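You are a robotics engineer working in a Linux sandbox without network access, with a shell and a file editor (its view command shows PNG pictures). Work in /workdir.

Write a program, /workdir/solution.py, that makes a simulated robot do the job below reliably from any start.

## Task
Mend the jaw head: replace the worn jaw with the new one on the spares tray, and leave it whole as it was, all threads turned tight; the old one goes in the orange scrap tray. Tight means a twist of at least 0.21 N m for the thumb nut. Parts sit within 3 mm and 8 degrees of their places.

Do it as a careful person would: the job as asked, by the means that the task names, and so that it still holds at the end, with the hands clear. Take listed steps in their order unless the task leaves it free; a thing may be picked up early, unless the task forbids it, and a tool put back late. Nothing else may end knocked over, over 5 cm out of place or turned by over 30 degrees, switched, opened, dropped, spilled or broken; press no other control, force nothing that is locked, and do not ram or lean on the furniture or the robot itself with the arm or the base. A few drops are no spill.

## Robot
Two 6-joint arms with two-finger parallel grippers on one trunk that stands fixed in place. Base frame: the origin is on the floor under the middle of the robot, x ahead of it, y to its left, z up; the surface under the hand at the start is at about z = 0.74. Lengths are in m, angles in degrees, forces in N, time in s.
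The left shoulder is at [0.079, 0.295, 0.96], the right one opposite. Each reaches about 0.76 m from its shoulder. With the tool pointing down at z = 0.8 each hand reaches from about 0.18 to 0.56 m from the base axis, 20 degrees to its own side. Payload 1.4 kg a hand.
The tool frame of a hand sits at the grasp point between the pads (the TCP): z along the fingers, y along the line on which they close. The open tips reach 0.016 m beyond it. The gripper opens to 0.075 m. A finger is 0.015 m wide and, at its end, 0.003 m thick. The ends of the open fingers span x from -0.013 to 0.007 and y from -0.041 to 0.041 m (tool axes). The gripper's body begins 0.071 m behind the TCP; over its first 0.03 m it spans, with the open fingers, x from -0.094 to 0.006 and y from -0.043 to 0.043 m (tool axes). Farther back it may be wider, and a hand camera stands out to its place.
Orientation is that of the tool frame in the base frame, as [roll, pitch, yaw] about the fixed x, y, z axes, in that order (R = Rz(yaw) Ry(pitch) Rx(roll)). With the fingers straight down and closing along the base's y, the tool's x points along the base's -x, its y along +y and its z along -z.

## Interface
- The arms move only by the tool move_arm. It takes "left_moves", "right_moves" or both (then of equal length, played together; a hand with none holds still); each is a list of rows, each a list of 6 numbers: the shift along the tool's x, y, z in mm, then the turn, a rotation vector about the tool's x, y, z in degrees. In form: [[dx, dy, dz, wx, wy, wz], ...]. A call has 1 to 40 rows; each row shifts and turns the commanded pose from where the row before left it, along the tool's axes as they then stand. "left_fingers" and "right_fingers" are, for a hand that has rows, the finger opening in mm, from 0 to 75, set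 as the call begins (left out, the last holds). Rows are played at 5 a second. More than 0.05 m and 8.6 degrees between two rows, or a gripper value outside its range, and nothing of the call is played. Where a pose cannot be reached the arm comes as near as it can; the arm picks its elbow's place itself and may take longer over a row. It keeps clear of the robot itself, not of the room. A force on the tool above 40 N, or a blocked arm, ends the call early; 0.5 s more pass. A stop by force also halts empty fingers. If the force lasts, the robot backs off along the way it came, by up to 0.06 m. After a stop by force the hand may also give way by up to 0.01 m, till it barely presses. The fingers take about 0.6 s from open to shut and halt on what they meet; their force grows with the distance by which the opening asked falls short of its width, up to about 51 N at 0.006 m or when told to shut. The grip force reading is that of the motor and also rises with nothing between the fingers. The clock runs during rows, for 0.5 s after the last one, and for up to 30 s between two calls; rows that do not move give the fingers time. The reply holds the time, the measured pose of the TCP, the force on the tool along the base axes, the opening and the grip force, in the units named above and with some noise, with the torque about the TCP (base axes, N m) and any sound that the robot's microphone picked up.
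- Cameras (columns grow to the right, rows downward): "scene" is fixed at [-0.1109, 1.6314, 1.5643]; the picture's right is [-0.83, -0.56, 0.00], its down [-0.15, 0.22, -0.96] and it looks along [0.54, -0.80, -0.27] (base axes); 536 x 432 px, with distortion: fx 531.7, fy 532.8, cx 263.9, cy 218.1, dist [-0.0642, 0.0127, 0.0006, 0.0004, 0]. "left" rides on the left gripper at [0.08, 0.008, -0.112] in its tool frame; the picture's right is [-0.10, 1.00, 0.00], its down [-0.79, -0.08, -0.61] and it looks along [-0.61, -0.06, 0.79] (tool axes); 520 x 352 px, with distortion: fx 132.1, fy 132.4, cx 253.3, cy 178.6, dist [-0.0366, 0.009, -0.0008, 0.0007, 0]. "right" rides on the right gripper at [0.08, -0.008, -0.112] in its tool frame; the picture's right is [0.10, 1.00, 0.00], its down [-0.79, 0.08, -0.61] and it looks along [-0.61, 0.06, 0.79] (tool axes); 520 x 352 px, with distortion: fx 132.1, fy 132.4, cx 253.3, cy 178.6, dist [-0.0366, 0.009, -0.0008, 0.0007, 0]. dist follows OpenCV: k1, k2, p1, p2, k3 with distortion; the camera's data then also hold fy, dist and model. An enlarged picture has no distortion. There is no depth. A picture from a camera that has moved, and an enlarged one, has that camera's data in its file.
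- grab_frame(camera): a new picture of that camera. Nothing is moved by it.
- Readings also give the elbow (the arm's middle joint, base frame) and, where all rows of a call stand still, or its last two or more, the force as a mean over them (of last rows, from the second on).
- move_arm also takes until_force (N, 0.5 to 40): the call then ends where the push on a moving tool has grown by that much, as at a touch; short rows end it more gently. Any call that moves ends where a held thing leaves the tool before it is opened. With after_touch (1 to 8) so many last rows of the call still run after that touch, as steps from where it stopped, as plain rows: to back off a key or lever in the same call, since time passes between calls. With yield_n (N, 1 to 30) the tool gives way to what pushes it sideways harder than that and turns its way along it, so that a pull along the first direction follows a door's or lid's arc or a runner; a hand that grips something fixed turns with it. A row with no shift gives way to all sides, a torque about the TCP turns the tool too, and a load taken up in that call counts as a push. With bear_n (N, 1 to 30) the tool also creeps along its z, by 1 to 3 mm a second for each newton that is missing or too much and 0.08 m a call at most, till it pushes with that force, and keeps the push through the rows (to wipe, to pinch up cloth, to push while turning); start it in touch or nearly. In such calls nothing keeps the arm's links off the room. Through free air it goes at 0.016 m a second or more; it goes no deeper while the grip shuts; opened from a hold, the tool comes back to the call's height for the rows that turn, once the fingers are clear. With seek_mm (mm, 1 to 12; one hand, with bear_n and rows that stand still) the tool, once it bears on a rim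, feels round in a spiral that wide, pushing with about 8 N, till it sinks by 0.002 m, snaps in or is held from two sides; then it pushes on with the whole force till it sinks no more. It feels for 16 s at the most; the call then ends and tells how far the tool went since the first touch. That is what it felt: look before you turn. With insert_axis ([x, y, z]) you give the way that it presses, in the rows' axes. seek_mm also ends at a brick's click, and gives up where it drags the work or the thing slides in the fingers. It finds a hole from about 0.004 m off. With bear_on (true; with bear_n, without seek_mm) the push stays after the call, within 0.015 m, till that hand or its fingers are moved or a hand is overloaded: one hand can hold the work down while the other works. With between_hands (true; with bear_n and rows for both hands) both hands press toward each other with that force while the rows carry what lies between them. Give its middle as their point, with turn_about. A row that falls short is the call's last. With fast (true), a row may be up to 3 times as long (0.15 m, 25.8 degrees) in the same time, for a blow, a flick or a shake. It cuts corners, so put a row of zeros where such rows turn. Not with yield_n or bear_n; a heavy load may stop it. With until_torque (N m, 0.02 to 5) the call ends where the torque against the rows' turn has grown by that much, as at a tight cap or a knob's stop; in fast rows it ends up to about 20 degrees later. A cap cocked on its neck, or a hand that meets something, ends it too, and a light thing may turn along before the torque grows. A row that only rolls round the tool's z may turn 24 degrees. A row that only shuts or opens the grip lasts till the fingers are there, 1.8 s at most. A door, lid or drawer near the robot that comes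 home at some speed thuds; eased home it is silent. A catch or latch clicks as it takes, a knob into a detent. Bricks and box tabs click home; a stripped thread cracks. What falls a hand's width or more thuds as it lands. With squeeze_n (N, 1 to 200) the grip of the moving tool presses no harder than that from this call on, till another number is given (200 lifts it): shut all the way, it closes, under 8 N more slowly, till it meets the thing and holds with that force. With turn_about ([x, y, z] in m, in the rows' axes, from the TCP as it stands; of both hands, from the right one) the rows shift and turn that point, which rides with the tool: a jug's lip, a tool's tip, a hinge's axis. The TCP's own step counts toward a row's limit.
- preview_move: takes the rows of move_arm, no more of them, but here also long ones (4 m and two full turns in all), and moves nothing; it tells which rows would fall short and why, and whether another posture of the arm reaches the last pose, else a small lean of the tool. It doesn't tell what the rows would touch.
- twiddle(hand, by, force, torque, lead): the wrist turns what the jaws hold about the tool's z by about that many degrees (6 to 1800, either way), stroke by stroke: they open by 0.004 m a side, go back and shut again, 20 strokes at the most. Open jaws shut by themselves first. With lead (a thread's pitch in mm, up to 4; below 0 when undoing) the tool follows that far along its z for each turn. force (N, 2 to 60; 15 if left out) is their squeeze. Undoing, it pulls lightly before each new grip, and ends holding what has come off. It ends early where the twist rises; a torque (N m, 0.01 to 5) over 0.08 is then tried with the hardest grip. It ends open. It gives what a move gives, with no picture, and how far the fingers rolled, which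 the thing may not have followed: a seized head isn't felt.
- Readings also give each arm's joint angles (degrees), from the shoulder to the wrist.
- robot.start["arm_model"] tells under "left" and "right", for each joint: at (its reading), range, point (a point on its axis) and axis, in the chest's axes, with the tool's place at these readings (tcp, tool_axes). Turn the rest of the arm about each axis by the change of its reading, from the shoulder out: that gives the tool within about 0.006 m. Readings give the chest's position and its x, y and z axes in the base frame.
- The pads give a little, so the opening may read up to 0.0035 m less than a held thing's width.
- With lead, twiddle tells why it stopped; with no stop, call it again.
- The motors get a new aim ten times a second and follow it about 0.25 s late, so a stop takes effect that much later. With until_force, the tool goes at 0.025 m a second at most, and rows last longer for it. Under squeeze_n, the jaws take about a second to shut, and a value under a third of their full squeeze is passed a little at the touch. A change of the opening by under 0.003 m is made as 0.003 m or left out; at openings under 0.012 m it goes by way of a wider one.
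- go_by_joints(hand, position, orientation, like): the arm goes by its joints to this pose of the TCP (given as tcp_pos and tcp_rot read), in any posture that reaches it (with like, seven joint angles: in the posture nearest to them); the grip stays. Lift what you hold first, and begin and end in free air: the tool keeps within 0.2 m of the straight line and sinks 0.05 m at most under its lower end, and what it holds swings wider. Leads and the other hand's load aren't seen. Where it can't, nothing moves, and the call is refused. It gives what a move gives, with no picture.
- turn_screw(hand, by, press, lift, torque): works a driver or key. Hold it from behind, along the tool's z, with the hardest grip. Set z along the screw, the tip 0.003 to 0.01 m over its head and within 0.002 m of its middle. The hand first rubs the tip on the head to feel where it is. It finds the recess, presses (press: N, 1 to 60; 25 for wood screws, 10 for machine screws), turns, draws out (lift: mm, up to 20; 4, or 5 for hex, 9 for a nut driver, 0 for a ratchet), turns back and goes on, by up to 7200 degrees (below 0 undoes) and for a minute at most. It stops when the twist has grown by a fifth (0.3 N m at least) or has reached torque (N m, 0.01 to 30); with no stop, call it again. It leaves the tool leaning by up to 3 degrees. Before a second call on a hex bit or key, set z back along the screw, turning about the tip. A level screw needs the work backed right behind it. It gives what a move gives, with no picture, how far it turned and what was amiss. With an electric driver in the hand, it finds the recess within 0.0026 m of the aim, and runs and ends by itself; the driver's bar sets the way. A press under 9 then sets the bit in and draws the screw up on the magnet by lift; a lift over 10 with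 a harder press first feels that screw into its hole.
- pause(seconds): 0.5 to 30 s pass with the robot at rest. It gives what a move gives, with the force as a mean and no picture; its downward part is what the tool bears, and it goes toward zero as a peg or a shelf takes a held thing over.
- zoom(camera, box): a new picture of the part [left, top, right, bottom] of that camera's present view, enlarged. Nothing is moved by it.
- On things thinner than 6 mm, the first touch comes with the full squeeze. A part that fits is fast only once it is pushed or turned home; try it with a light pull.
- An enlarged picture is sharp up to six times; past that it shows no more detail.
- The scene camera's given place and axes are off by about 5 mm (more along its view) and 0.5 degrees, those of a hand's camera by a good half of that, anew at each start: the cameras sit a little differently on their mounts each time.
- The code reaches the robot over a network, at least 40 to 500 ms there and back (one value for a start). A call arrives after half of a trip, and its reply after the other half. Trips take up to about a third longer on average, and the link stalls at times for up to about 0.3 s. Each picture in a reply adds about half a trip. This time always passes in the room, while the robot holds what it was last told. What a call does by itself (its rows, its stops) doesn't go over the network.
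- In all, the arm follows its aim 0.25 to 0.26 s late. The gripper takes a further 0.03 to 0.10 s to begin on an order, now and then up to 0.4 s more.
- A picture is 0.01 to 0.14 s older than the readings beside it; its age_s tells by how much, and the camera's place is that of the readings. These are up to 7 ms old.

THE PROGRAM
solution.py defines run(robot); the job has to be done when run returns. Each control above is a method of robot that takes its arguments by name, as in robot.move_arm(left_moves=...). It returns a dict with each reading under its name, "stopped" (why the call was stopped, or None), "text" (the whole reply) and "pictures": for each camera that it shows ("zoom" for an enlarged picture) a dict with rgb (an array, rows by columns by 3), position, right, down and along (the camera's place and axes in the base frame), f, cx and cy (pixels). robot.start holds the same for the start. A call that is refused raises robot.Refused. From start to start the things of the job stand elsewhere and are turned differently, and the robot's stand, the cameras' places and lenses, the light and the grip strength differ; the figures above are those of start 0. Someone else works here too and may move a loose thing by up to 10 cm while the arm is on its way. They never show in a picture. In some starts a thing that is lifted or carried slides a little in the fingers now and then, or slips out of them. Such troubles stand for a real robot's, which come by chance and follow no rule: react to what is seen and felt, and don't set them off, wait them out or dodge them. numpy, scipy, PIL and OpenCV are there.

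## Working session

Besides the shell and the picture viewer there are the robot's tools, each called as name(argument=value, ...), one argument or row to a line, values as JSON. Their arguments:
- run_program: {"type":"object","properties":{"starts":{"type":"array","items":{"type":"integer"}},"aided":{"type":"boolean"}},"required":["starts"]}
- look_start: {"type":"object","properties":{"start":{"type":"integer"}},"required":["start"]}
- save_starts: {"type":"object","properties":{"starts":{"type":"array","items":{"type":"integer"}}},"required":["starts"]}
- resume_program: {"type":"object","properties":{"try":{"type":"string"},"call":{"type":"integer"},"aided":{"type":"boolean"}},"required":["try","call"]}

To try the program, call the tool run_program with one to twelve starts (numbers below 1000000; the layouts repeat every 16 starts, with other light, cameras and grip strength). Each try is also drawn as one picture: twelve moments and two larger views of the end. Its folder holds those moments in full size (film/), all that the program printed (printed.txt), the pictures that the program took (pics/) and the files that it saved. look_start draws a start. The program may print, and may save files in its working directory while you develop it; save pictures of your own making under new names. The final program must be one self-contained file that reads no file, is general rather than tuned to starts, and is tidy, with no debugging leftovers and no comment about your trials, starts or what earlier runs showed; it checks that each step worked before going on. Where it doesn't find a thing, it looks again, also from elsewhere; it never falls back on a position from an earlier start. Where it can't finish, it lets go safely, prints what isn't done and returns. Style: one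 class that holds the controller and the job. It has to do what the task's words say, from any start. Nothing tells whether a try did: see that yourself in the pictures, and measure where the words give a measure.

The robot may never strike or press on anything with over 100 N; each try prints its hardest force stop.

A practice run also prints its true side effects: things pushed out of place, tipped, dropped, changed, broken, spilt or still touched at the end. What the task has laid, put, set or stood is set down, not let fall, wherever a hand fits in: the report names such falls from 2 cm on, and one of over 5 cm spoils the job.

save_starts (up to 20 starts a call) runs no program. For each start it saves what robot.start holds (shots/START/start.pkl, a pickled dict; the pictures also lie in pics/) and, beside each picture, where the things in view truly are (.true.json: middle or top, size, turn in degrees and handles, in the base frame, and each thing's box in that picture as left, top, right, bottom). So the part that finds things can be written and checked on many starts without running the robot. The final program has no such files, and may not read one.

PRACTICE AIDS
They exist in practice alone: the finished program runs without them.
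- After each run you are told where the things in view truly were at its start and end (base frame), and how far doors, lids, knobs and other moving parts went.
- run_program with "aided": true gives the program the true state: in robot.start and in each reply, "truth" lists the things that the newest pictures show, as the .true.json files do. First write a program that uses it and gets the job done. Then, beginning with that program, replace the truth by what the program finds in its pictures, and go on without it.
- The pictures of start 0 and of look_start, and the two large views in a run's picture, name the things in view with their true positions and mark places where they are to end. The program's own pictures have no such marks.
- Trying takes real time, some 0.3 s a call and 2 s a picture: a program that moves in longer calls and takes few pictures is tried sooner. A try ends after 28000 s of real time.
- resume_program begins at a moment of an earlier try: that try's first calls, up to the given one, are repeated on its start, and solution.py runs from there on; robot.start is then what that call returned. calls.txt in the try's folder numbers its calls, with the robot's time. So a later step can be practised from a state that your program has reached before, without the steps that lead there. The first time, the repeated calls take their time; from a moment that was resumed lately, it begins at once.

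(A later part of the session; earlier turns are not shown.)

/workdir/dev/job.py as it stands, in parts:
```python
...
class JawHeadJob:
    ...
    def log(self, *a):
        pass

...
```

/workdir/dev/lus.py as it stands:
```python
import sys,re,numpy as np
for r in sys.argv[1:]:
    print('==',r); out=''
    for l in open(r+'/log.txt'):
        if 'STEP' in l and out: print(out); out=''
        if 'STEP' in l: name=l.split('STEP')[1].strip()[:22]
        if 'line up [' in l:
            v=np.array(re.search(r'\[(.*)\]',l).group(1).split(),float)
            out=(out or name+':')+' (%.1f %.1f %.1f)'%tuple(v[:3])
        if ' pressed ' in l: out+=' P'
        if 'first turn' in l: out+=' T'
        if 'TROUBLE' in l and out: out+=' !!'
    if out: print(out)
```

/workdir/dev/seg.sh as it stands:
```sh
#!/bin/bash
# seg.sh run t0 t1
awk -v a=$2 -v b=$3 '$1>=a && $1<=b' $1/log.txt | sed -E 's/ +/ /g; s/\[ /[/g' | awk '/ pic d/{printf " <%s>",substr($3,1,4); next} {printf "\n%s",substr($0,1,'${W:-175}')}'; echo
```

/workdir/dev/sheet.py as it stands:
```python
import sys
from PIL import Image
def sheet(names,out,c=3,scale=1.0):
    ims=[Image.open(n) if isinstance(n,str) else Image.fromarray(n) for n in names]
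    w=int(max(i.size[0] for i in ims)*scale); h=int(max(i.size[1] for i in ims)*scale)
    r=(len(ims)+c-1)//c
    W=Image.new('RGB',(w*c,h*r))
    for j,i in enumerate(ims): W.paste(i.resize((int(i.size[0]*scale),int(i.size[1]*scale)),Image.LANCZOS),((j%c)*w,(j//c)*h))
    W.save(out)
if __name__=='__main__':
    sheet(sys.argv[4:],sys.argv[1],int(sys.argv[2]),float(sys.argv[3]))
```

run_program(
  starts=[3,6,8,9,10,11,12,13,14,15,1,4],
  aided=true,
)

```text
start 3: the program ran to its end; ended at 1867 s after 755 calls; force stops 0; side effects: none; picture: runs/018_start3/film.png
truly, at the start (base frame, m): jaw middle [0.285, -0.349, 0.765], turned -10.0 degrees; cam ring middle [0.522, -0.196, 0.812], turned -135.0 degrees; funnel bridge middle [0.534, -0.209, 0.82], turned -135.0 degrees; thumb nut middle [0.583, -0.159, 0.82], turned -135.0 degrees; thumb nut middle [0.484, -0.258, 0.82], turned -135.0 degrees; worn jaw middle [0.504, -0.209, 0.781], turned 180.0 degrees; orange scrap tray top [0.403, -0.502, 0.744], turned -135.0 degrees; spares tray middle [0.289, -0.35, 0.748], turned -100.0 degrees; scrap tray middle [0.403, -0.502, 0.755], turned -135.0 degrees
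truly, at the end (base frame, m): jaw middle [0.534, -0.239, 0.781], turned -90.0 degrees; jaw middle [0.534, -0.179, 0.781], turned 90.0 degrees; jaw middle [0.505, -0.209, 0.781], turned -179.0 degrees; cam ring middle [0.523, -0.197, 0.812], turned -135.0 degrees; funnel bridge middle [0.535, -0.208, 0.82], turned -135.0 degrees; thumb nut middle [0.583, -0.159, 0.82], turned -83.0 degrees; thumb nut middle [0.484, -0.258, 0.82], turned -2.0 degrees; worn jaw middle [0.404, -0.504, 0.765], turned 149.0 degrees; orange scrap tray top [0.403, -0.502, 0.744], turned -135.0 degrees; spares tray middle [0.289, -0.35, 0.748], turned -100.0 degrees; scrap tray middle [0.403, -0.502, 0.755], turned -135.0 degrees; leaflet middle [0.711, -0.357, 0.873], turned -127.0 degrees
The jaw head is mended.

start 6: the program ran to its end; ended at 1937 s after 748 calls; force stops 0; side effects: none; picture: runs/018_start6/film.png
truly, at the start (base frame, m): jaw middle [0.504, 0.151, 0.781], turned 135.0 degrees; jaw middle [0.394, -0.192, 0.765], turned 19.0 degrees; cam ring middle [0.508, 0.13, 0.812], turned -90.0 degrees; funnel bridge middle [0.525, 0.13, 0.82], turned -90.0 degrees; thumb nut middle [0.525, 0.2, 0.82], turned -90.0 degrees; thumb nut middle [0.525, 0.06, 0.82], turned -90.0 degrees; worn jaw middle [0.504, 0.109, 0.781], turned -135.0 degrees; orange scrap tray top [0.64, -0.17, 0.744], turned -90.0 degrees; spares tray middle [0.397, -0.191, 0.748], turned -71.0 degrees
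truly, at the end (base frame, m): jaw middle [0.546, 0.109, 0.781], turned -45.0 degrees; jaw middle [0.504, 0.151, 0.781], turned 135.0 degrees; jaw middle [0.504, 0.108, 0.781], turned -135.0 degrees; cam ring middle [0.508, 0.129, 0.812], turned -90.0 degrees; funnel bridge middle [0.526, 0.129, 0.82], turned -90.0 degrees; thumb nut middle [0.525, 0.2, 0.82], turned 12.0 degrees; thumb nut middle [0.525, 0.06, 0.82], turned 16.0 degrees; worn jaw middle [0.637, -0.171, 0.765], turned -167.0 degrees; orange scrap tray top [0.64, -0.17, 0.744], turned -90.0 degrees; spares tray middle [0.397, -0.191, 0.748], turned -71.0 degrees
The jaw head is mended.

start 8: the program ran to its end; ended at 1938 s after 775 calls; force stops 0; side effects: none; picture: runs/018_start8/film.png
truly, at the start (base frame, m): jaw middle [0.504, 0.151, 0.781], turned 135.0 degrees; jaw middle [0.493, -0.149, 0.765], turned -10.0 degrees; cam ring middle [0.508, 0.13, 0.812], turned -90.0 degrees; funnel bridge middle [0.525, 0.13, 0.82], turned -90.0 degrees; thumb nut middle [0.525, 0.2, 0.82], turned -90.0 degrees; thumb nut middle [0.525, 0.06, 0.82], turned -90.0 degrees; worn jaw middle [0.504, 0.109, 0.781], turned -135.0 degrees; orange scrap tray top [0.64, -0.17, 0.744], turned -90.0 degrees; spares tray middle [0.497, -0.149, 0.748], turned -100.0 degrees
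truly, at the end (base frame, m): jaw middle [0.546, 0.108, 0.781], turned -45.0 degrees; jaw middle [0.504, 0.151, 0.781], turned 135.0 degrees; jaw middle [0.504, 0.108, 0.781], turned -135.0 degrees; cam ring middle [0.508, 0.129, 0.812], turned -90.0 degrees; funnel bridge middle [0.526, 0.129, 0.82], turned -90.0 degrees; thumb nut middle [0.525, 0.2, 0.82], turned -42.0 degrees; thumb nut middle [0.525, 0.06, 0.82], turned -10.0 degrees; worn jaw middle [0.635, -0.167, 0.765], turned -167.0 degrees; orange scrap tray top [0.64, -0.17, 0.744], turned -90.0 degrees; spares tray middle [0.497, -0.149, 0.748], turned -100.0 degrees
The jaw head is mended.

start 9: the program ran to its end; ended at 2079 s after 825 calls; force stops 0; side effects: none; picture: runs/018_start9/film.png
truly, at the start (base frame, m): jaw middle [0.504, 0.151, 0.781], turned 135.0 degrees; jaw middle [0.452, -0.198, 0.765], turned -30.0 degrees; cam ring middle [0.508, 0.13, 0.812], turned -90.0 degrees; funnel bridge middle [0.525, 0.13, 0.82], turned -90.0 degrees; thumb nut middle [0.525, 0.2, 0.82], turned -90.0 degrees; thumb nut middle [0.525, 0.06, 0.82], turned -90.0 degrees; orange scrap tray top [0.64, -0.17, 0.744], turned -90.0 degrees; spares tray middle [0.455, -0.2, 0.748], turned -120.0 degrees
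truly, at the end (base frame, m): jaw middle [0.546, 0.109, 0.781], turned -45.0 degrees; jaw middle [0.504, 0.151, 0.781], turned 135.0 degrees; jaw middle [0.504, 0.108, 0.781], turned -136.0 degrees; cam ring middle [0.508, 0.13, 0.812], turned -90.0 degrees; funnel bridge middle [0.526, 0.13, 0.82], turned -90.0 degrees; thumb nut middle [0.525, 0.2, 0.82], turned 10.0 degrees; thumb nut middle [0.525, 0.06, 0.82], turned 14.0 degrees; worn jaw middle [0.64, -0.166, 0.765], turned -166.0 degrees; orange scrap tray top [0.64, -0.17, 0.744], turned -90.0 degrees; spares tray middle [0.455, -0.2, 0.748], turned -120.0 degrees
The jaw head is mended.

start 10: the program ran to its end; ended at 1863 s after 786 calls; force stops 0; side effects: none; picture: runs/018_start10/film.png
truly, at the start (base frame, m): jaw middle [0.504, 0.151, 0.781], turned 135.0 degrees; jaw middle [0.444, -0.112, 0.765], turned -5.0 degrees; cam ring middle [0.508, 0.13, 0.812], turned -90.0 degrees; funnel bridge middle [0.525, 0.13, 0.82], turned -90.0 degrees; thumb nut middle [0.525, 0.2, 0.82], turned -90.0 degrees; thumb nut middle [0.525, 0.06, 0.82], turned -90.0 degrees; orange scrap tray top [0.64, -0.17, 0.744], turned -90.0 degrees; spares tray middle [0.448, -0.112, 0.748], turned -95.0 degrees
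truly, at the end (base frame, m): jaw middle [0.546, 0.108, 0.781], turned -45.0 degrees; jaw middle [0.504, 0.151, 0.781], turned 135.0 degrees; jaw middle [0.504, 0.109, 0.781], turned -136.0 degrees; cam ring middle [0.509, 0.129, 0.812], turned -90.0 degrees; funnel bridge middle [0.526, 0.13, 0.82], turned -90.0 degrees; thumb nut middle [0.525, 0.2, 0.82], turned 95.0 degrees; thumb nut middle [0.525, 0.06, 0.82], turned -4.0 degrees; worn jaw middle [0.642, -0.168, 0.765], turned -166.0 degrees; orange scrap tray top [0.64, -0.17, 0.744], turned -90.0 degrees; spares tray middle [0.448, -0.112, 0.748], turned -95.0 degrees
The jaw head is mended.

start 11: the program ran to its end; ended at 2105 s after 797 calls; force stops 0; side effects: none; picture: runs/018_start11/film.png
truly, at the start (base frame, m): jaw middle [0.504, 0.201, 0.781], turned 135.0 degrees; jaw middle [0.491, -0.105, 0.765], turned 1.0 degrees; cam ring middle [0.508, 0.18, 0.812], turned -90.0 degrees; funnel bridge middle [0.525, 0.18, 0.82], turned -90.0 degrees; thumb nut middle [0.525, 0.25, 0.82], turned -90.0 degrees; worn jaw middle [0.504, 0.159, 0.781], turned -135.0 degrees; orange scrap tray top [0.64, -0.12, 0.744], turned -90.0 degrees; spares tray middle [0.495, -0.105, 0.748], turned -89.0 degrees; scrap tray middle [0.64, -0.12, 0.755], turned -90.0 degrees
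truly, at the end (base frame, m): jaw middle [0.546, 0.159, 0.781], turned -45.0 degrees; jaw middle [0.504, 0.201, 0.781], turned 135.0 degrees; jaw middle [0.504, 0.159, 0.781], turned -136.0 degrees; cam ring middle [0.509, 0.179, 0.812], turned -90.0 degrees; funnel bridge middle [0.526, 0.18, 0.82], turned -90.0 degrees; thumb nut middle [0.525, 0.25, 0.82], turned -42.0 degrees; thumb nut middle [0.525, 0.11, 0.82], turned 69.0 degrees; worn jaw middle [0.642, -0.119, 0.765], turned -161.0 degrees; orange scrap tray top [0.64, -0.12, 0.744], turned -90.0 degrees; spares tray middle [0.495, -0.105, 0.748], turned -89.0 degrees
The jaw head is mended.

start 12: the program ran to its end; ended at 789 s after 286 calls; force stops 1, the hardest at 40 N; side effects: none; picture: runs/018_start12/film.png
truly, at the start (base frame, m): jaw middle [0.504, 0.151, 0.781], turned 135.0 degrees; jaw middle [0.413, -0.185, 0.765], turned 10.0 degrees; cam ring middle [0.508, 0.13, 0.812], turned -90.0 degrees; funnel bridge middle [0.525, 0.13, 0.82], turned -90.0 degrees; thumb nut middle [0.525, 0.2, 0.82], turned -90.0 degrees; thumb nut middle [0.525, 0.06, 0.82], turned -90.0 degrees; orange scrap tray top [0.64, -0.17, 0.744], turned -90.0 degrees; spares tray middle [0.417, -0.184, 0.748], turned -80.0 degrees
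truly, at the end (base frame, m): jaw middle [0.546, 0.109, 0.781], turned -45.0 degrees; jaw middle [0.546, 0.151, 0.781], turned 45.0 degrees; jaw middle [0.504, 0.151, 0.781], turned 135.0 degrees; jaw middle [0.413, -0.185, 0.765], turned 10.0 degrees; cam ring middle [0.508, 0.13, 0.812], turned -90.0 degrees; funnel bridge middle [0.51, 0.131, 0.83], turned -90.0 degrees; thumb nut middle [0.528, 0.309, 0.747], turned -47.0 degrees; thumb nut middle [0.482, -0.052, 0.747], turned -42.0 degrees; worn jaw middle [0.504, 0.109, 0.781], turned -135.0 degrees; orange scrap tray top [0.64, -0.17, 0.744], turned -90.0 degrees; leaflet middle [0.764, 0.168, 0.873], turned -84.0 degrees; spares tray middle [0.417, -0.184, 0.748], turned -80.0 degrees; scrap tray middle [0.64, -0.17, 0.755], turned -90.0 degrees
Stopped: the head is not in view. Not done: take the funnel bridge off; take the cam ring off; tell which jaw is worn; take the worn jaw out; put the new jaw in; check that all jaws sit in their pockets; put the cam ring back; put the funnel bridge back; screw thumb nut 1 on; screw thumb nut 2 on; check that thumb nut 1 is still tight; put the worn jaw in the scrap tray; draw the hands clear.

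start 13: the program ran to its end; ended at 1925 s after 722 calls; force stops 0; side effects: none; picture: runs/018_start13/film.png
truly, at the start (base frame, m): jaw middle [0.504, 0.151, 0.781], turned 135.0 degrees; jaw middle [0.448, -0.175, 0.765], turned -2.0 degrees; cam ring middle [0.508, 0.13, 0.812], turned -90.0 degrees; funnel bridge middle [0.525, 0.13, 0.82], turned -90.0 degrees; thumb nut middle [0.525, 0.2, 0.82], turned -90.0 degrees; thumb nut middle [0.525, 0.06, 0.82], turned -90.0 degrees; worn jaw middle [0.504, 0.109, 0.781], turned -135.0 degrees; orange scrap tray top [0.64, -0.17, 0.744], turned -90.0 degrees; spares tray middle [0.452, -0.175, 0.748], turned -92.0 degrees
truly, at the end (base frame, m): jaw middle [0.546, 0.109, 0.781], turned -45.0 degrees; jaw middle [0.546, 0.151, 0.781], turned 45.0 degrees; jaw middle [0.504, 0.151, 0.781], turned 135.0 degrees; jaw middle [0.504, 0.108, 0.781], turned -136.0 degrees; cam ring middle [0.508, 0.13, 0.812], turned -90.0 degrees; funnel bridge middle [0.526, 0.13, 0.82], turned -90.0 degrees; thumb nut middle [0.525, 0.2, 0.82], turned 7.0 degrees; thumb nut middle [0.525, 0.06, 0.82], turned 13.0 degrees; worn jaw middle [0.641, -0.168, 0.765], turned -166.0 degrees; orange scrap tray top [0.64, -0.17, 0.744], turned -90.0 degrees; spares tray middle [0.452, -0.175, 0.748], turned -92.0 degrees
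The jaw head is mended.

start 14: the program ran to its end; ended at 1020 s after 358 calls; force stops 0; side effects: none; picture: runs/018_start14/film.png
truly, at the start (base frame, m): jaw middle [0.504, 0.151, 0.781], turned 135.0 degrees; jaw middle [0.463, -0.069, 0.765], turned -5.0 degrees; cam ring middle [0.508, 0.13, 0.812], turned -90.0 degrees; funnel bridge middle [0.525, 0.13, 0.82], turned -90.0 degrees; thumb nut middle [0.525, 0.2, 0.82], turned -90.0 degrees; thumb nut middle [0.525, 0.06, 0.82], turned -90.0 degrees; worn jaw middle [0.504, 0.109, 0.781], turned -135.0 degrees; orange scrap tray top [0.64, -0.17, 0.744], turned -90.0 degrees; spares tray middle [0.466, -0.069, 0.748], turned -95.0 degrees; leaflet middle [0.749, 0.199, 0.873], turned -85.0 degrees
truly, at the end (base frame, m): jaw middle [0.546, 0.109, 0.781], turned -45.0 degrees; jaw middle [0.546, 0.151, 0.781], turned 45.0 degrees; jaw middle [0.504, 0.151, 0.781], turned 135.0 degrees; jaw middle [0.463, -0.069, 0.765], turned -5.0 degrees; cam ring middle [0.586, 0.452, 0.756], turned -30.0 degrees; funnel bridge middle [0.454, 0.368, 0.755], turned -120.0 degrees; thumb nut middle [0.526, 0.308, 0.747], turned -88.0 degrees; thumb nut middle [0.377, 0.084, 0.747], turned -45.0 degrees; worn jaw middle [0.641, -0.173, 0.765], turned -167.0 degrees; orange scrap tray top [0.64, -0.17, 0.744], turned -90.0 degrees; leaflet middle [0.749, 0.199, 0.873], turned -85.0 degrees; spares tray middle [0.466, -0.069, 0.748], turned -95.0 degrees; scrap tray middle [0.64, -0.17, 0.755], turned -90.0 degrees
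Stopped: there is no way to carry the new jaw. Not done: put the new jaw in; check that all jaws sit in their pockets; put the cam ring back; put the funnel bridge back; screw thumb nut 1 on; screw thumb nut 2 on; check that thumb nut 1 is still tight; put the worn jaw in the scrap tray; draw the hands clear.

start 15: the program ran to its end; ended at 1828 s after 752 calls; force stops 0; side effects: none; picture: runs/018_start15/film.png
truly, at the start (base frame, m): jaw middle [0.504, 0.151, 0.781], turned 135.0 degrees; jaw middle [0.435, -0.19, 0.765], turned 38.0 degrees; cam ring middle [0.508, 0.13, 0.812], turned -90.0 degrees; funnel bridge middle [0.525, 0.13, 0.82], turned -90.0 degrees; thumb nut middle [0.525, 0.2, 0.82], turned -90.0 degrees; thumb nut middle [0.525, 0.06, 0.82], turned -90.0 degrees; worn jaw middle [0.504, 0.109, 0.781], turned -135.0 degrees; orange scrap tray top [0.64, -0.17, 0.744], turned -90.0 degrees; spares tray middle [0.438, -0.187, 0.748], turned -52.0 degrees
truly, at the end (base frame, m): jaw middle [0.546, 0.109, 0.781], turned -45.0 degrees; jaw middle [0.546, 0.151, 0.781], turned 45.0 degrees; jaw middle [0.504, 0.151, 0.781], turned 135.0 degrees; jaw middle [0.504, 0.108, 0.781], turned -136.0 degrees; cam ring middle [0.508, 0.129, 0.812], turned -90.0 degrees; funnel bridge middle [0.526, 0.129, 0.82], turned -90.0 degrees; thumb nut middle [0.525, 0.2, 0.82], turned -161.0 degrees; thumb nut middle [0.525, 0.06, 0.82], turned 73.0 degrees; worn jaw middle [0.643, -0.168, 0.765], turned -167.0 degrees; orange scrap tray top [0.64, -0.17, 0.744], turned -90.0 degrees; spares tray middle [0.438, -0.187, 0.748], turned -52.0 degrees
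The jaw head is mended.

start 1: the program ran to its end; ended at 1014 s after 391 calls; force stops 0; side effects: none; picture: runs/018_start1/film.png
truly, at the start (base frame, m): jaw middle [0.504, 0.151, 0.781], turned 135.0 degrees; jaw middle [0.41, -0.182, 0.765], turned 36.0 degrees; cam ring middle [0.508, 0.13, 0.812], turned -90.0 degrees; funnel bridge middle [0.525, 0.13, 0.82], turned -90.0 degrees; thumb nut middle [0.525, 0.2, 0.82], turned -90.0 degrees; thumb nut middle [0.525, 0.06, 0.82], turned -90.0 degrees; worn jaw middle [0.504, 0.109, 0.781], turned -135.0 degrees; orange scrap tray top [0.64, -0.17, 0.744], turned -90.0 degrees; spares tray middle [0.413, -0.18, 0.748], turned -54.0 degrees
truly, at the end (base frame, m): jaw middle [0.546, 0.109, 0.781], turned -45.0 degrees; jaw middle [0.546, 0.151, 0.781], turned 45.0 degrees; jaw middle [0.504, 0.151, 0.781], turned 135.0 degrees; jaw middle [0.499, 0.066, 0.781], turned 136.0 degrees; cam ring middle [0.453, 0.378, 0.756], turned 0.0 degrees; funnel bridge middle [0.362, 0.219, 0.755], turned -90.0 degrees; thumb nut middle [0.528, 0.308, 0.747], turned -47.0 degrees; thumb nut middle [0.465, -0.049, 0.747], turned -43.0 degrees; worn jaw middle [0.639, -0.172, 0.765], turned -167.0 degrees; orange scrap tray top [0.64, -0.17, 0.744], turned -90.0 degrees; leaflet middle [0.731, 0.171, 0.873], turned -83.0 degrees; spares tray middle [0.413, -0.18, 0.748], turned -54.0 degrees; scrap tray middle [0.64, -0.17, 0.755], turned -90.0 degrees
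Stopped: there is no way to carry the new jaw. Not done: put the new jaw in; check that all jaws sit in their pockets; put the cam ring back; put the funnel bridge back; screw thumb nut 1 on; screw thumb nut 2 on; check that thumb nut 1 is still tight; put the worn jaw in the scrap tray; draw the hands clear.

start 4: the program ran to its end; ended at 1837 s after 724 calls; force stops 0; side effects: none; picture: runs/018_start4/film.png
truly, at the start (base frame, m): jaw middle [0.504, 0.251, 0.781], turned 135.0 degrees; jaw middle [0.477, -0.076, 0.765], turned -21.0 degrees; cam ring middle [0.508, 0.23, 0.812], turned -90.0 degrees; funnel bridge middle [0.525, 0.23, 0.82], turned -90.0 degrees; thumb nut middle [0.525, 0.3, 0.82], turned -90.0 degrees; thumb nut middle [0.525, 0.16, 0.82], turned -90.0 degrees; worn jaw middle [0.504, 0.209, 0.781], turned -135.0 degrees; orange scrap tray top [0.64, -0.07, 0.744], turned -90.0 degrees; spares tray middle [0.481, -0.077, 0.748], turned -111.0 degrees; scrap tray middle [0.64, -0.07, 0.755], turned -90.0 degrees
truly, at the end (base frame, m): jaw middle [0.546, 0.209, 0.781], turned -45.0 degrees; jaw middle [0.504, 0.251, 0.781], turned 135.0 degrees; jaw middle [0.504, 0.209, 0.781], turned -135.0 degrees; cam ring middle [0.509, 0.23, 0.812], turned -90.0 degrees; funnel bridge middle [0.526, 0.23, 0.82], turned -90.0 degrees; thumb nut middle [0.525, 0.3, 0.82], turned 8.0 degrees; thumb nut middle [0.525, 0.16, 0.82], turned -82.0 degrees; worn jaw middle [0.641, -0.078, 0.765], turned -158.0 degrees; orange scrap tray top [0.64, -0.07, 0.744], turned -90.0 degrees; spares tray middle [0.481, -0.077, 0.748], turned -111.0 degrees
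The jaw head is mended.
```

```bash
cd /workdir; cp dev/job.py dev/job_018.py; cat > dev/tr.sh <<'E'
#!/bin/bash
for r in "$@"; do echo "== $r"; grep -E "TROUBLE|NOTE|BAD" $r/log.txt | grep -v "torque grew" | sed -E 's/lag \[[^]]*\] F \[[^]]*\] T \[[^]]*\]//; s/; the commanded pose is now the measured one//; s/ +/ /g' | cut -c1-${W:-170}; done
E
chmod +x dev/tr.sh; dev/tr.sh runs/018_start*; python3 dev/lus.py runs/018_start* | sed -E 's/ \([^)]*\)/./g' | tr '\n' '|' | sed 's/==/\n/g; s/put the//g; s/screw thumb//g'
```

```text
== runs/018_start1
 974.0 NOTE tool [-55.34 -44.3 141.66] gap 0.0 39.1 heard: thud stopped in row 23 (left hand): the held thing left the tool
 974.0 TROUBLE the new jaw slipped out of the fingers
 985.3 TROUBLE there is no way to carry the new jaw
 999.6 TROUBLE there is no way to carry the new jaw
1004.5 TROUBLE there is no way to carry the new jaw
1009.3 TROUBLE there is no way to carry the new jaw
== runs/018_start10
1304.6 TROUBLE the thumb nut 1 is not seen on its stud
1385.8 TROUBLE the thumb nut 1 is not seen on its stud
== runs/018_start11
== runs/018_start12
 740.6 NOTE tool [-1.61 0.4 95.73] gap 43.7 7.3 stopped in row 1 (left hand): the force on the tool passed its limit at 40 N (the readings are from after the stop)
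 740.6 TROUBLE the left arm was stopped on its way
 751.0 TROUBLE the head is not in view
 761.5 TROUBLE the head is not in view
 772.3 TROUBLE the head is not in view
 783.0 TROUBLE the head is not in view
== runs/018_start13
 992.7 TROUBLE the cam ring is not where it was
== runs/018_start14
 909.8 TROUBLE the new jaw is not where it was
 988.7 TROUBLE there is no way to carry the new jaw
1004.3 TROUBLE there is no way to carry the new jaw
1009.3 TROUBLE there is no way to carry the new jaw
1014.4 TROUBLE there is no way to carry the new jaw
== runs/018_start15
 674.5 NOTE tool [ 0.52 67.24 118.81] gap 0.0 39.0 stopped in row 25 (left hand): the held thing left the tool
 674.5 TROUBLE the thumb nut 2 slipped out of the fingers
1011.6 TROUBLE the cam ring is not where it was
== runs/018_start3
1053.6 TROUBLE the funnel bridge is not where it was
== runs/018_start4
== runs/018_start6
== runs/018_start8
== runs/018_start9

 runs/018_start1|
 runs/018_start10|8  new jaw in:.. P|10  cam ring ba:.... P|11  funnel brid:.. P. P|12  nut 1 o:... P T !! !!|13  nut 2 o:.. P T|
 runs/018_start11|8  new jaw in:... P|10  cam ring ba:... P|11  funnel brid:. P|12  nut 1 o:... P T|13  nut 2 o:.. P.. P.. P... P T|
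 runs/018_start12|
 runs/018_start13|8  new jaw in:... P|10  cam ring ba:...... P|11  funnel brid:........ P|12  nut 1 o:.. P T|13  nut 2 o:.. P T|
 runs/018_start14|
 runs/018_start15|8  new jaw in:. P|10  cam ring ba:.. P|11  funnel brid:..... P|12  nut 1 o:.. P T|13  nut 2 o:.... P.. P T|
 runs/018_start3|8  new jaw in:... P|10  cam ring ba:.... P|11  funnel brid:.. P|12  nut 1 o:.. P T|13  nut 2 o:.... P T|
 runs/018_start4|8  new jaw in:.... P|10  cam ring ba:.... P|11  funnel brid:.... P|12  nut 1 o:.... P T|13  nut 2 o:.... P T|
 runs/018_start6|8  new jaw in:...... P|10  cam ring ba:... P|11  funnel brid:..... P|12  nut 1 o:. P T|13  nut 2 o:... P T|
 runs/018_start8|8  new jaw in:.. P|10  cam ring ba:... P|11  funnel brid:.... P|12  nut 1 o:.. P T|13  nut 2 o:.. P... P. P T|
 runs/018_start9|8  new jaw in:......... P|10  cam ring ba:.......... P|11  funnel brid:...... P|12  nut 1 o:.. P T|13  nut 2 o:... P T|
```

```bash
cd /workdir && W=190 dev/seg.sh runs/018_start12 712 790; ls runs/018_start12/d0{6,7,8}*.jpg | tail -14
```

```text
 720.1 measure thumb nut 2 0.97 71 [0.31 -0.08 0.08 0.1 0.09 -0. ] at [2.05 179.17 -0.21 0.03 0.14 72.44] <d047>
 720.1 CHECKPOINT 4 call 266 real 519
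 720.1 STEP 4 take the funnel bridge off
 720.1 plan funnel bridge left -0.0 20.0 [0. 0. 65. 0. 0. 0.] True
 728.0 head left 0.93 601 [0.43 -0.59 0.54 0.05 -0.13 0.29] <d048>
 733.8 head left 0.92 567 [-0.33 -0.57 -0.05 -0.06 0.05 -0.03] <d049>
 739.0 head left 0.94 569 [0.09 0.01 -0.23 0.03 -0.04 0.02] <d050>
 739.0 round tool [-1.6 -0.59 95.03] lag [0.54 -0.38 0.64 -0.09 -0.19 0.03] F [0.9, 0.5, -0.1] T [0.06, -0.02, 0.01] gap 58.3 0.1
 740.6 NOTE tool [-1.61 0.4 95.73] lag [0.09 -0.21 -0.36 -0. -0.01 -0.07] F [1.3, -0.7, -0.3] T [-0.01, -0.02, -0.02] gap 43.7 7.3 stopped in row 1 (left hand): the force on the tool passed 
 740.6 TROUBLE the left arm was stopped on its way
 746.2 plan funnel bridge left -0.0 20.0 [0. 0. 65. 0. 0. 0.] True
 751.0 head left 0.63 602 [0.38 0.05 -0.43 0.16 -0.02 0.07] <d051>
 751.0 TROUBLE the head is not in view
 756.7 plan funnel bridge left -0.0 20.0 [0. 0. 65. 0. 0. 0.] True
 761.5 head left 0.64 601 [0.46 0.39 -0.3 0.09 -0.08 0.01] <d052>
 761.5 TROUBLE the head is not in view
 767.4 plan funnel bridge left -0.0 20.0 [0. 0. 65. 0. 0. 0.] True
 772.3 head left 0.64 604 [0.07 0.37 0.48 0.06 0.03 0.06] <d053>
 772.3 TROUBLE the head is not in view
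 778.2 plan funnel bridge left -0.0 20.0 [0. 0. 65. 0. 0. 0.] True
 783.0 head left 0.61 604 [-0.03 0.39 0.55 0.05 0.04 0.04] <d054>
 783.0 TROUBLE the head is not in viewls: cannot access 'runs/018_start12/d06*.jpg': No such file or directory
ls: cannot access 'runs/018_start12/d07*.jpg': No such file or directory
ls: cannot access 'runs/018_start12/d08*.jpg': No such file or directory
```

```bash
cd /workdir && python3 dev/sheet.py /tmp/s.png 2 1.4 runs/018_start12/d0{48,50,51,54}*.jpg
```

```text
(no output)
```

View /tmp/s.png

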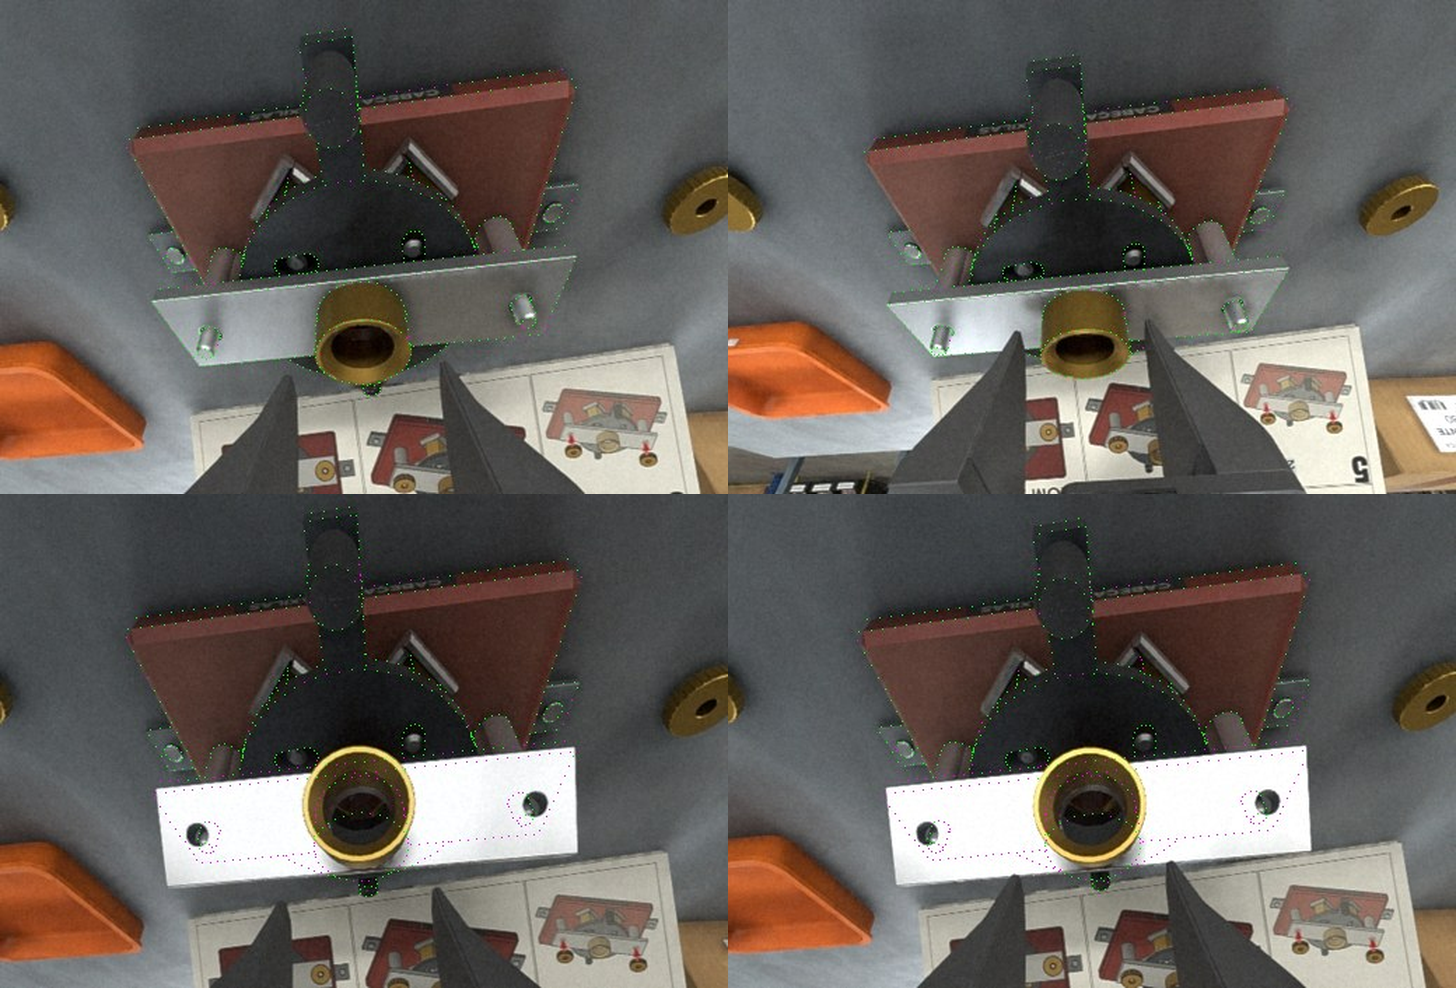

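```bash
cd /workdir && W=170 dev/seg.sh runs/018_start14 890 990 | grep -v patch;  W=170 dev/seg.sh runs/018_start1 960 990 | grep -v patch; W=170 dev/seg.sh runs/018_start10 1290 1400 | grep -v "patch\|turned\|head left" | cut -c1-170
```

```text
 895.7 measure worn jaw 0.88 107 [-0.43 -0.43 -0.31 0.68 -0.25 0.8 ] at [117.82 -305.02 2.01 -0.26 -1.03 -167.42] <d062>
 895.7 CHECKPOINT 8 call 326 real 627
 895.7 STEP 8 put the new jaw in
 895.7 plan new jaw left -0.0 -25.0 [-165. 30. 0. -0. -0. -130.] False
 909.8 measure new jaw 0.23 60 [-3.82 10.15 4.17 7.92 -2.15 1.88] at [40.49 -72.1 46.71 -22.03 -56.54 -5.06] <d063>
 909.8 TROUBLE the new jaw is not where it was
 922.2 rough 0.62 92 [-55.45 13.29 88.54 45.45 103.37 99.55] <d065>
 922.2 found new jaw 0.55 76 [-69.07 18.32 98.25 -99.66 -43.29 -99.52] [(0.47, 104), (0.48, 95), (0.51, 92), (0.48, 97), (0.55, 76)] <d066>
 936.8 rough 0.58 74 [-7.39 -0.19 81.16 61.74 80.01 80.46] <d068>
 936.8 found new jaw 0.68 100 [2.45 24.3 85.57 -17.11 118.74 -118.3 ] [(0.5, 76), (0.59, 80), (0.68, 100), (0.66, 108), (0.64, 100)] <d069>
 951.4 rough 0.91 101 [-57.03 -206.18 -0.05 -1.56 -1.17 -2.33]
 951.4 rough 0.75 117 [-7.78 -11.77 21.76 0.39 -0.15 -90.01]
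 951.4 rough 0.64 88 [-75.5 13.95 94.02 -34.82 84.62 36.41] <d071>
 951.4 found new jaw 0.92 116 [-60.53 -202.04 5.42 -2.31 -1.34 -5.25] [(0.84, 116), (0.53, 115), (0.64, 87), (0.61, 117), (0.65, 78)] <d072>
 951.4 found new jaw 0.68 72 [-7.34 -12.94 32.92 69.16 69.25 68.64] [(0.59, 70), (0.68, 72), (0.7, 60), (0.64, 74), (0.63, 93)] <d073>
 951.4 found new jaw 0.62 88 [-76.21 39.46 101.07 100.68 -41.4 101.12] [(0.47, 117), (0.5, 109), (0.58, 101), (0.56, 117), (0.62, 88)] <d074>
 972.4 rough 0.99 115 [-62.2 -200.4 2.45 0.97 -0.17 -3.82] <d076>
 972.4 found new jaw 0.97 115 [-62.2 -200.37 2.55 0.76 -0.27 -4.88] [(0.97, 115), (0.34, 114), (0.34, 103), (0.43, 103), (0.56, 88)] <d077>
 988.7 rough 0.75 99 [-14.85 14.31 36.16 33.98 86.09 -36.76]
 988.7 rough 0.73 97 [-41.72 29.79 93.99 -102.54 -40.85 -99.19] <d079>
 988.7 found new jaw 0.84 31 [19.57 -20.05 25.79 -99.7 43.12 99.64] [(0.6, 85), (0.7, 33), (0.7, 33), (0.84, 31), (0.71, 31)] <d080>
 988.7 TROUBLE there is no way to carry the new jaw

 963.6 measure new jaw 0.93 107 [-0.32 0.21 0.1 0.11 0.18 0.03] at [-236.13 -137.88 1.05 0.41 -0.11 79.85] <d089>
 963.6 round tool [-234.42 -134.79 33.18] lag [0.49 -0.19 -0.32 0.04 0.03 0.09] F [-0.6, 0.6, -0.3] T [-0.01, -0.01, 0.02] gap 37.6 0.1
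 968.6 lifted tool [-234.92 -132.95 47.93] lag [0.4 0.92 -2.95 0.13 0.13 -0.05] F [-0.6, 0.2, -2.6] T [0.02, 0.01, 0.03] gap 19.6 51.2
 974.0 NOTE tool [-55.34 -44.3 141.66] lag [4.42 -1.7 6.96 -0.57 -1.41 0.12] F [0.8, -0.4, 0.7] T [0.04, 0.02, -0.03] gap 0.0 39.1 heard: thud stopped in row 23 (left han
 974.0 TROUBLE the new jaw slipped out of the fingers
 985.3 rough 0.83 108 [-5.95 -51.43 36.27 -42.02 -103.42 102.37]
 985.3 rough 0.68 95 [-56.85 -25.71 94.03 -99.77 -39.23 -102.77] <d091>
 985.3 found new jaw 0.93 101 [-11.25 -46.49 42.89 86.67 93.34 -120.04] [(0.53, 116), (0.65, 108), (0.72, 107), (0.67, 111), (0.67, 112)] <d092>
 985.3 TROUBLE there is no way to carry the new jaw

1304.6 measure thumb nut 1 0.62 76 [-0.1 0.11 -0.05 0. -0. -8. ] at [-0.1 -69.89 75.86 0. -0. -8. ] <d148>
1304.6 TROUBLE the thumb nut 1 is not seen on its stud
1317.0 rough 1.0 71 [1.91 -71.97 73.5 0.11 -0.58 0. ]
1317.0 rough 0.83 72 [76.69 -12.89 -0.5 -0.14 -0.68 0. ] <d150>
1317.0 found thumb nut 1 0.97 71 [-0.93 -70.22 76.71 -0.09 0.02 0.02] [(0.97, 71), (0.62, 109), (0.52, 62)] <d151>
1317.0 strokes (np.float64(-26.84983946756013), 25, 55)
1334.6 measure thumb nut 1 0.64 76 [-0.13 0.18 -0.77 -0. -0. -0. ] at [-0.13 -69.82 75.94 -0. -0. -0. ] <d154>
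1385.8 measure thumb nut 1 0.61 76 [-0.12 0.15 -0.05 0. -0. -0. ] at [-0.12 -69.85 74.36 0. -0. -0. ] <d156>
1385.8 TROUBLE the thumb nut 1 is not seen on its stud
1398.3 rough 1.0 71 [8.06 -74.87 64.99 -0.71 -1.92 -0. ]
1398.3 rough 0.88 72 [85.14 -11.96 13.18 128.22 0.06 -126.28]
1398.3 rough 0.55 87 [72.46 -38.06 17.52 -61.61 72.98 62.43] <d158>
1398.3 found thumb nut 1 0.99 71 [-0.73 -69.86 74.2 -0.03 -0.05 -0.02] [(0.99, 71), (0.61, 109), (0.48, 62)] <d159>
1398.3 strokes (np.float64(-26.84983946756013), 25, 55)
```

```bash
cd /workdir && W=170 dev/seg.sh runs/018_start14 40 200 | grep -E "rough|found|STEP"; python3 dev/sheet.py /tmp/s.png 3 1 runs/018_start14/d0{72,77,80}*.jpg runs/018_start1/d09{1,2}*.jpg runs/018_start10/d148*.jpg
```

```text
 43.9 STEP 1 find the new jaw
 54.3 rough 0.95 116 [-58.75 -203.22 3.98 -1.93 -1.31 -3.21]
 54.3 rough 0.63 87 [-2.25 -72.44 59.09 -69.42 68.3 -70.92]
 54.3 rough 0.59 117 [20.84 -79.74 16.36 -0.45 0.9 104.79] <d012>
 54.3 found new jaw 0.91 117 [-61.52 -200.81 6.9 -1.23 -0.63 -5.57] [(0.91, 117), (0.61, 89), (0.55, 87), (0.51, 97), (0.57, 76)] <d013>
 54.3 found new jaw 0.83 47 [41.99 -82.77 51.04 -28.17 -54.59 -11.09] [(0.61, 23), (0.7, 23), (0.61, 23), (0.61, 23), (0.48, 23)] <d014>
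 54.3 STEP 2 take thumb nut 1 off
```

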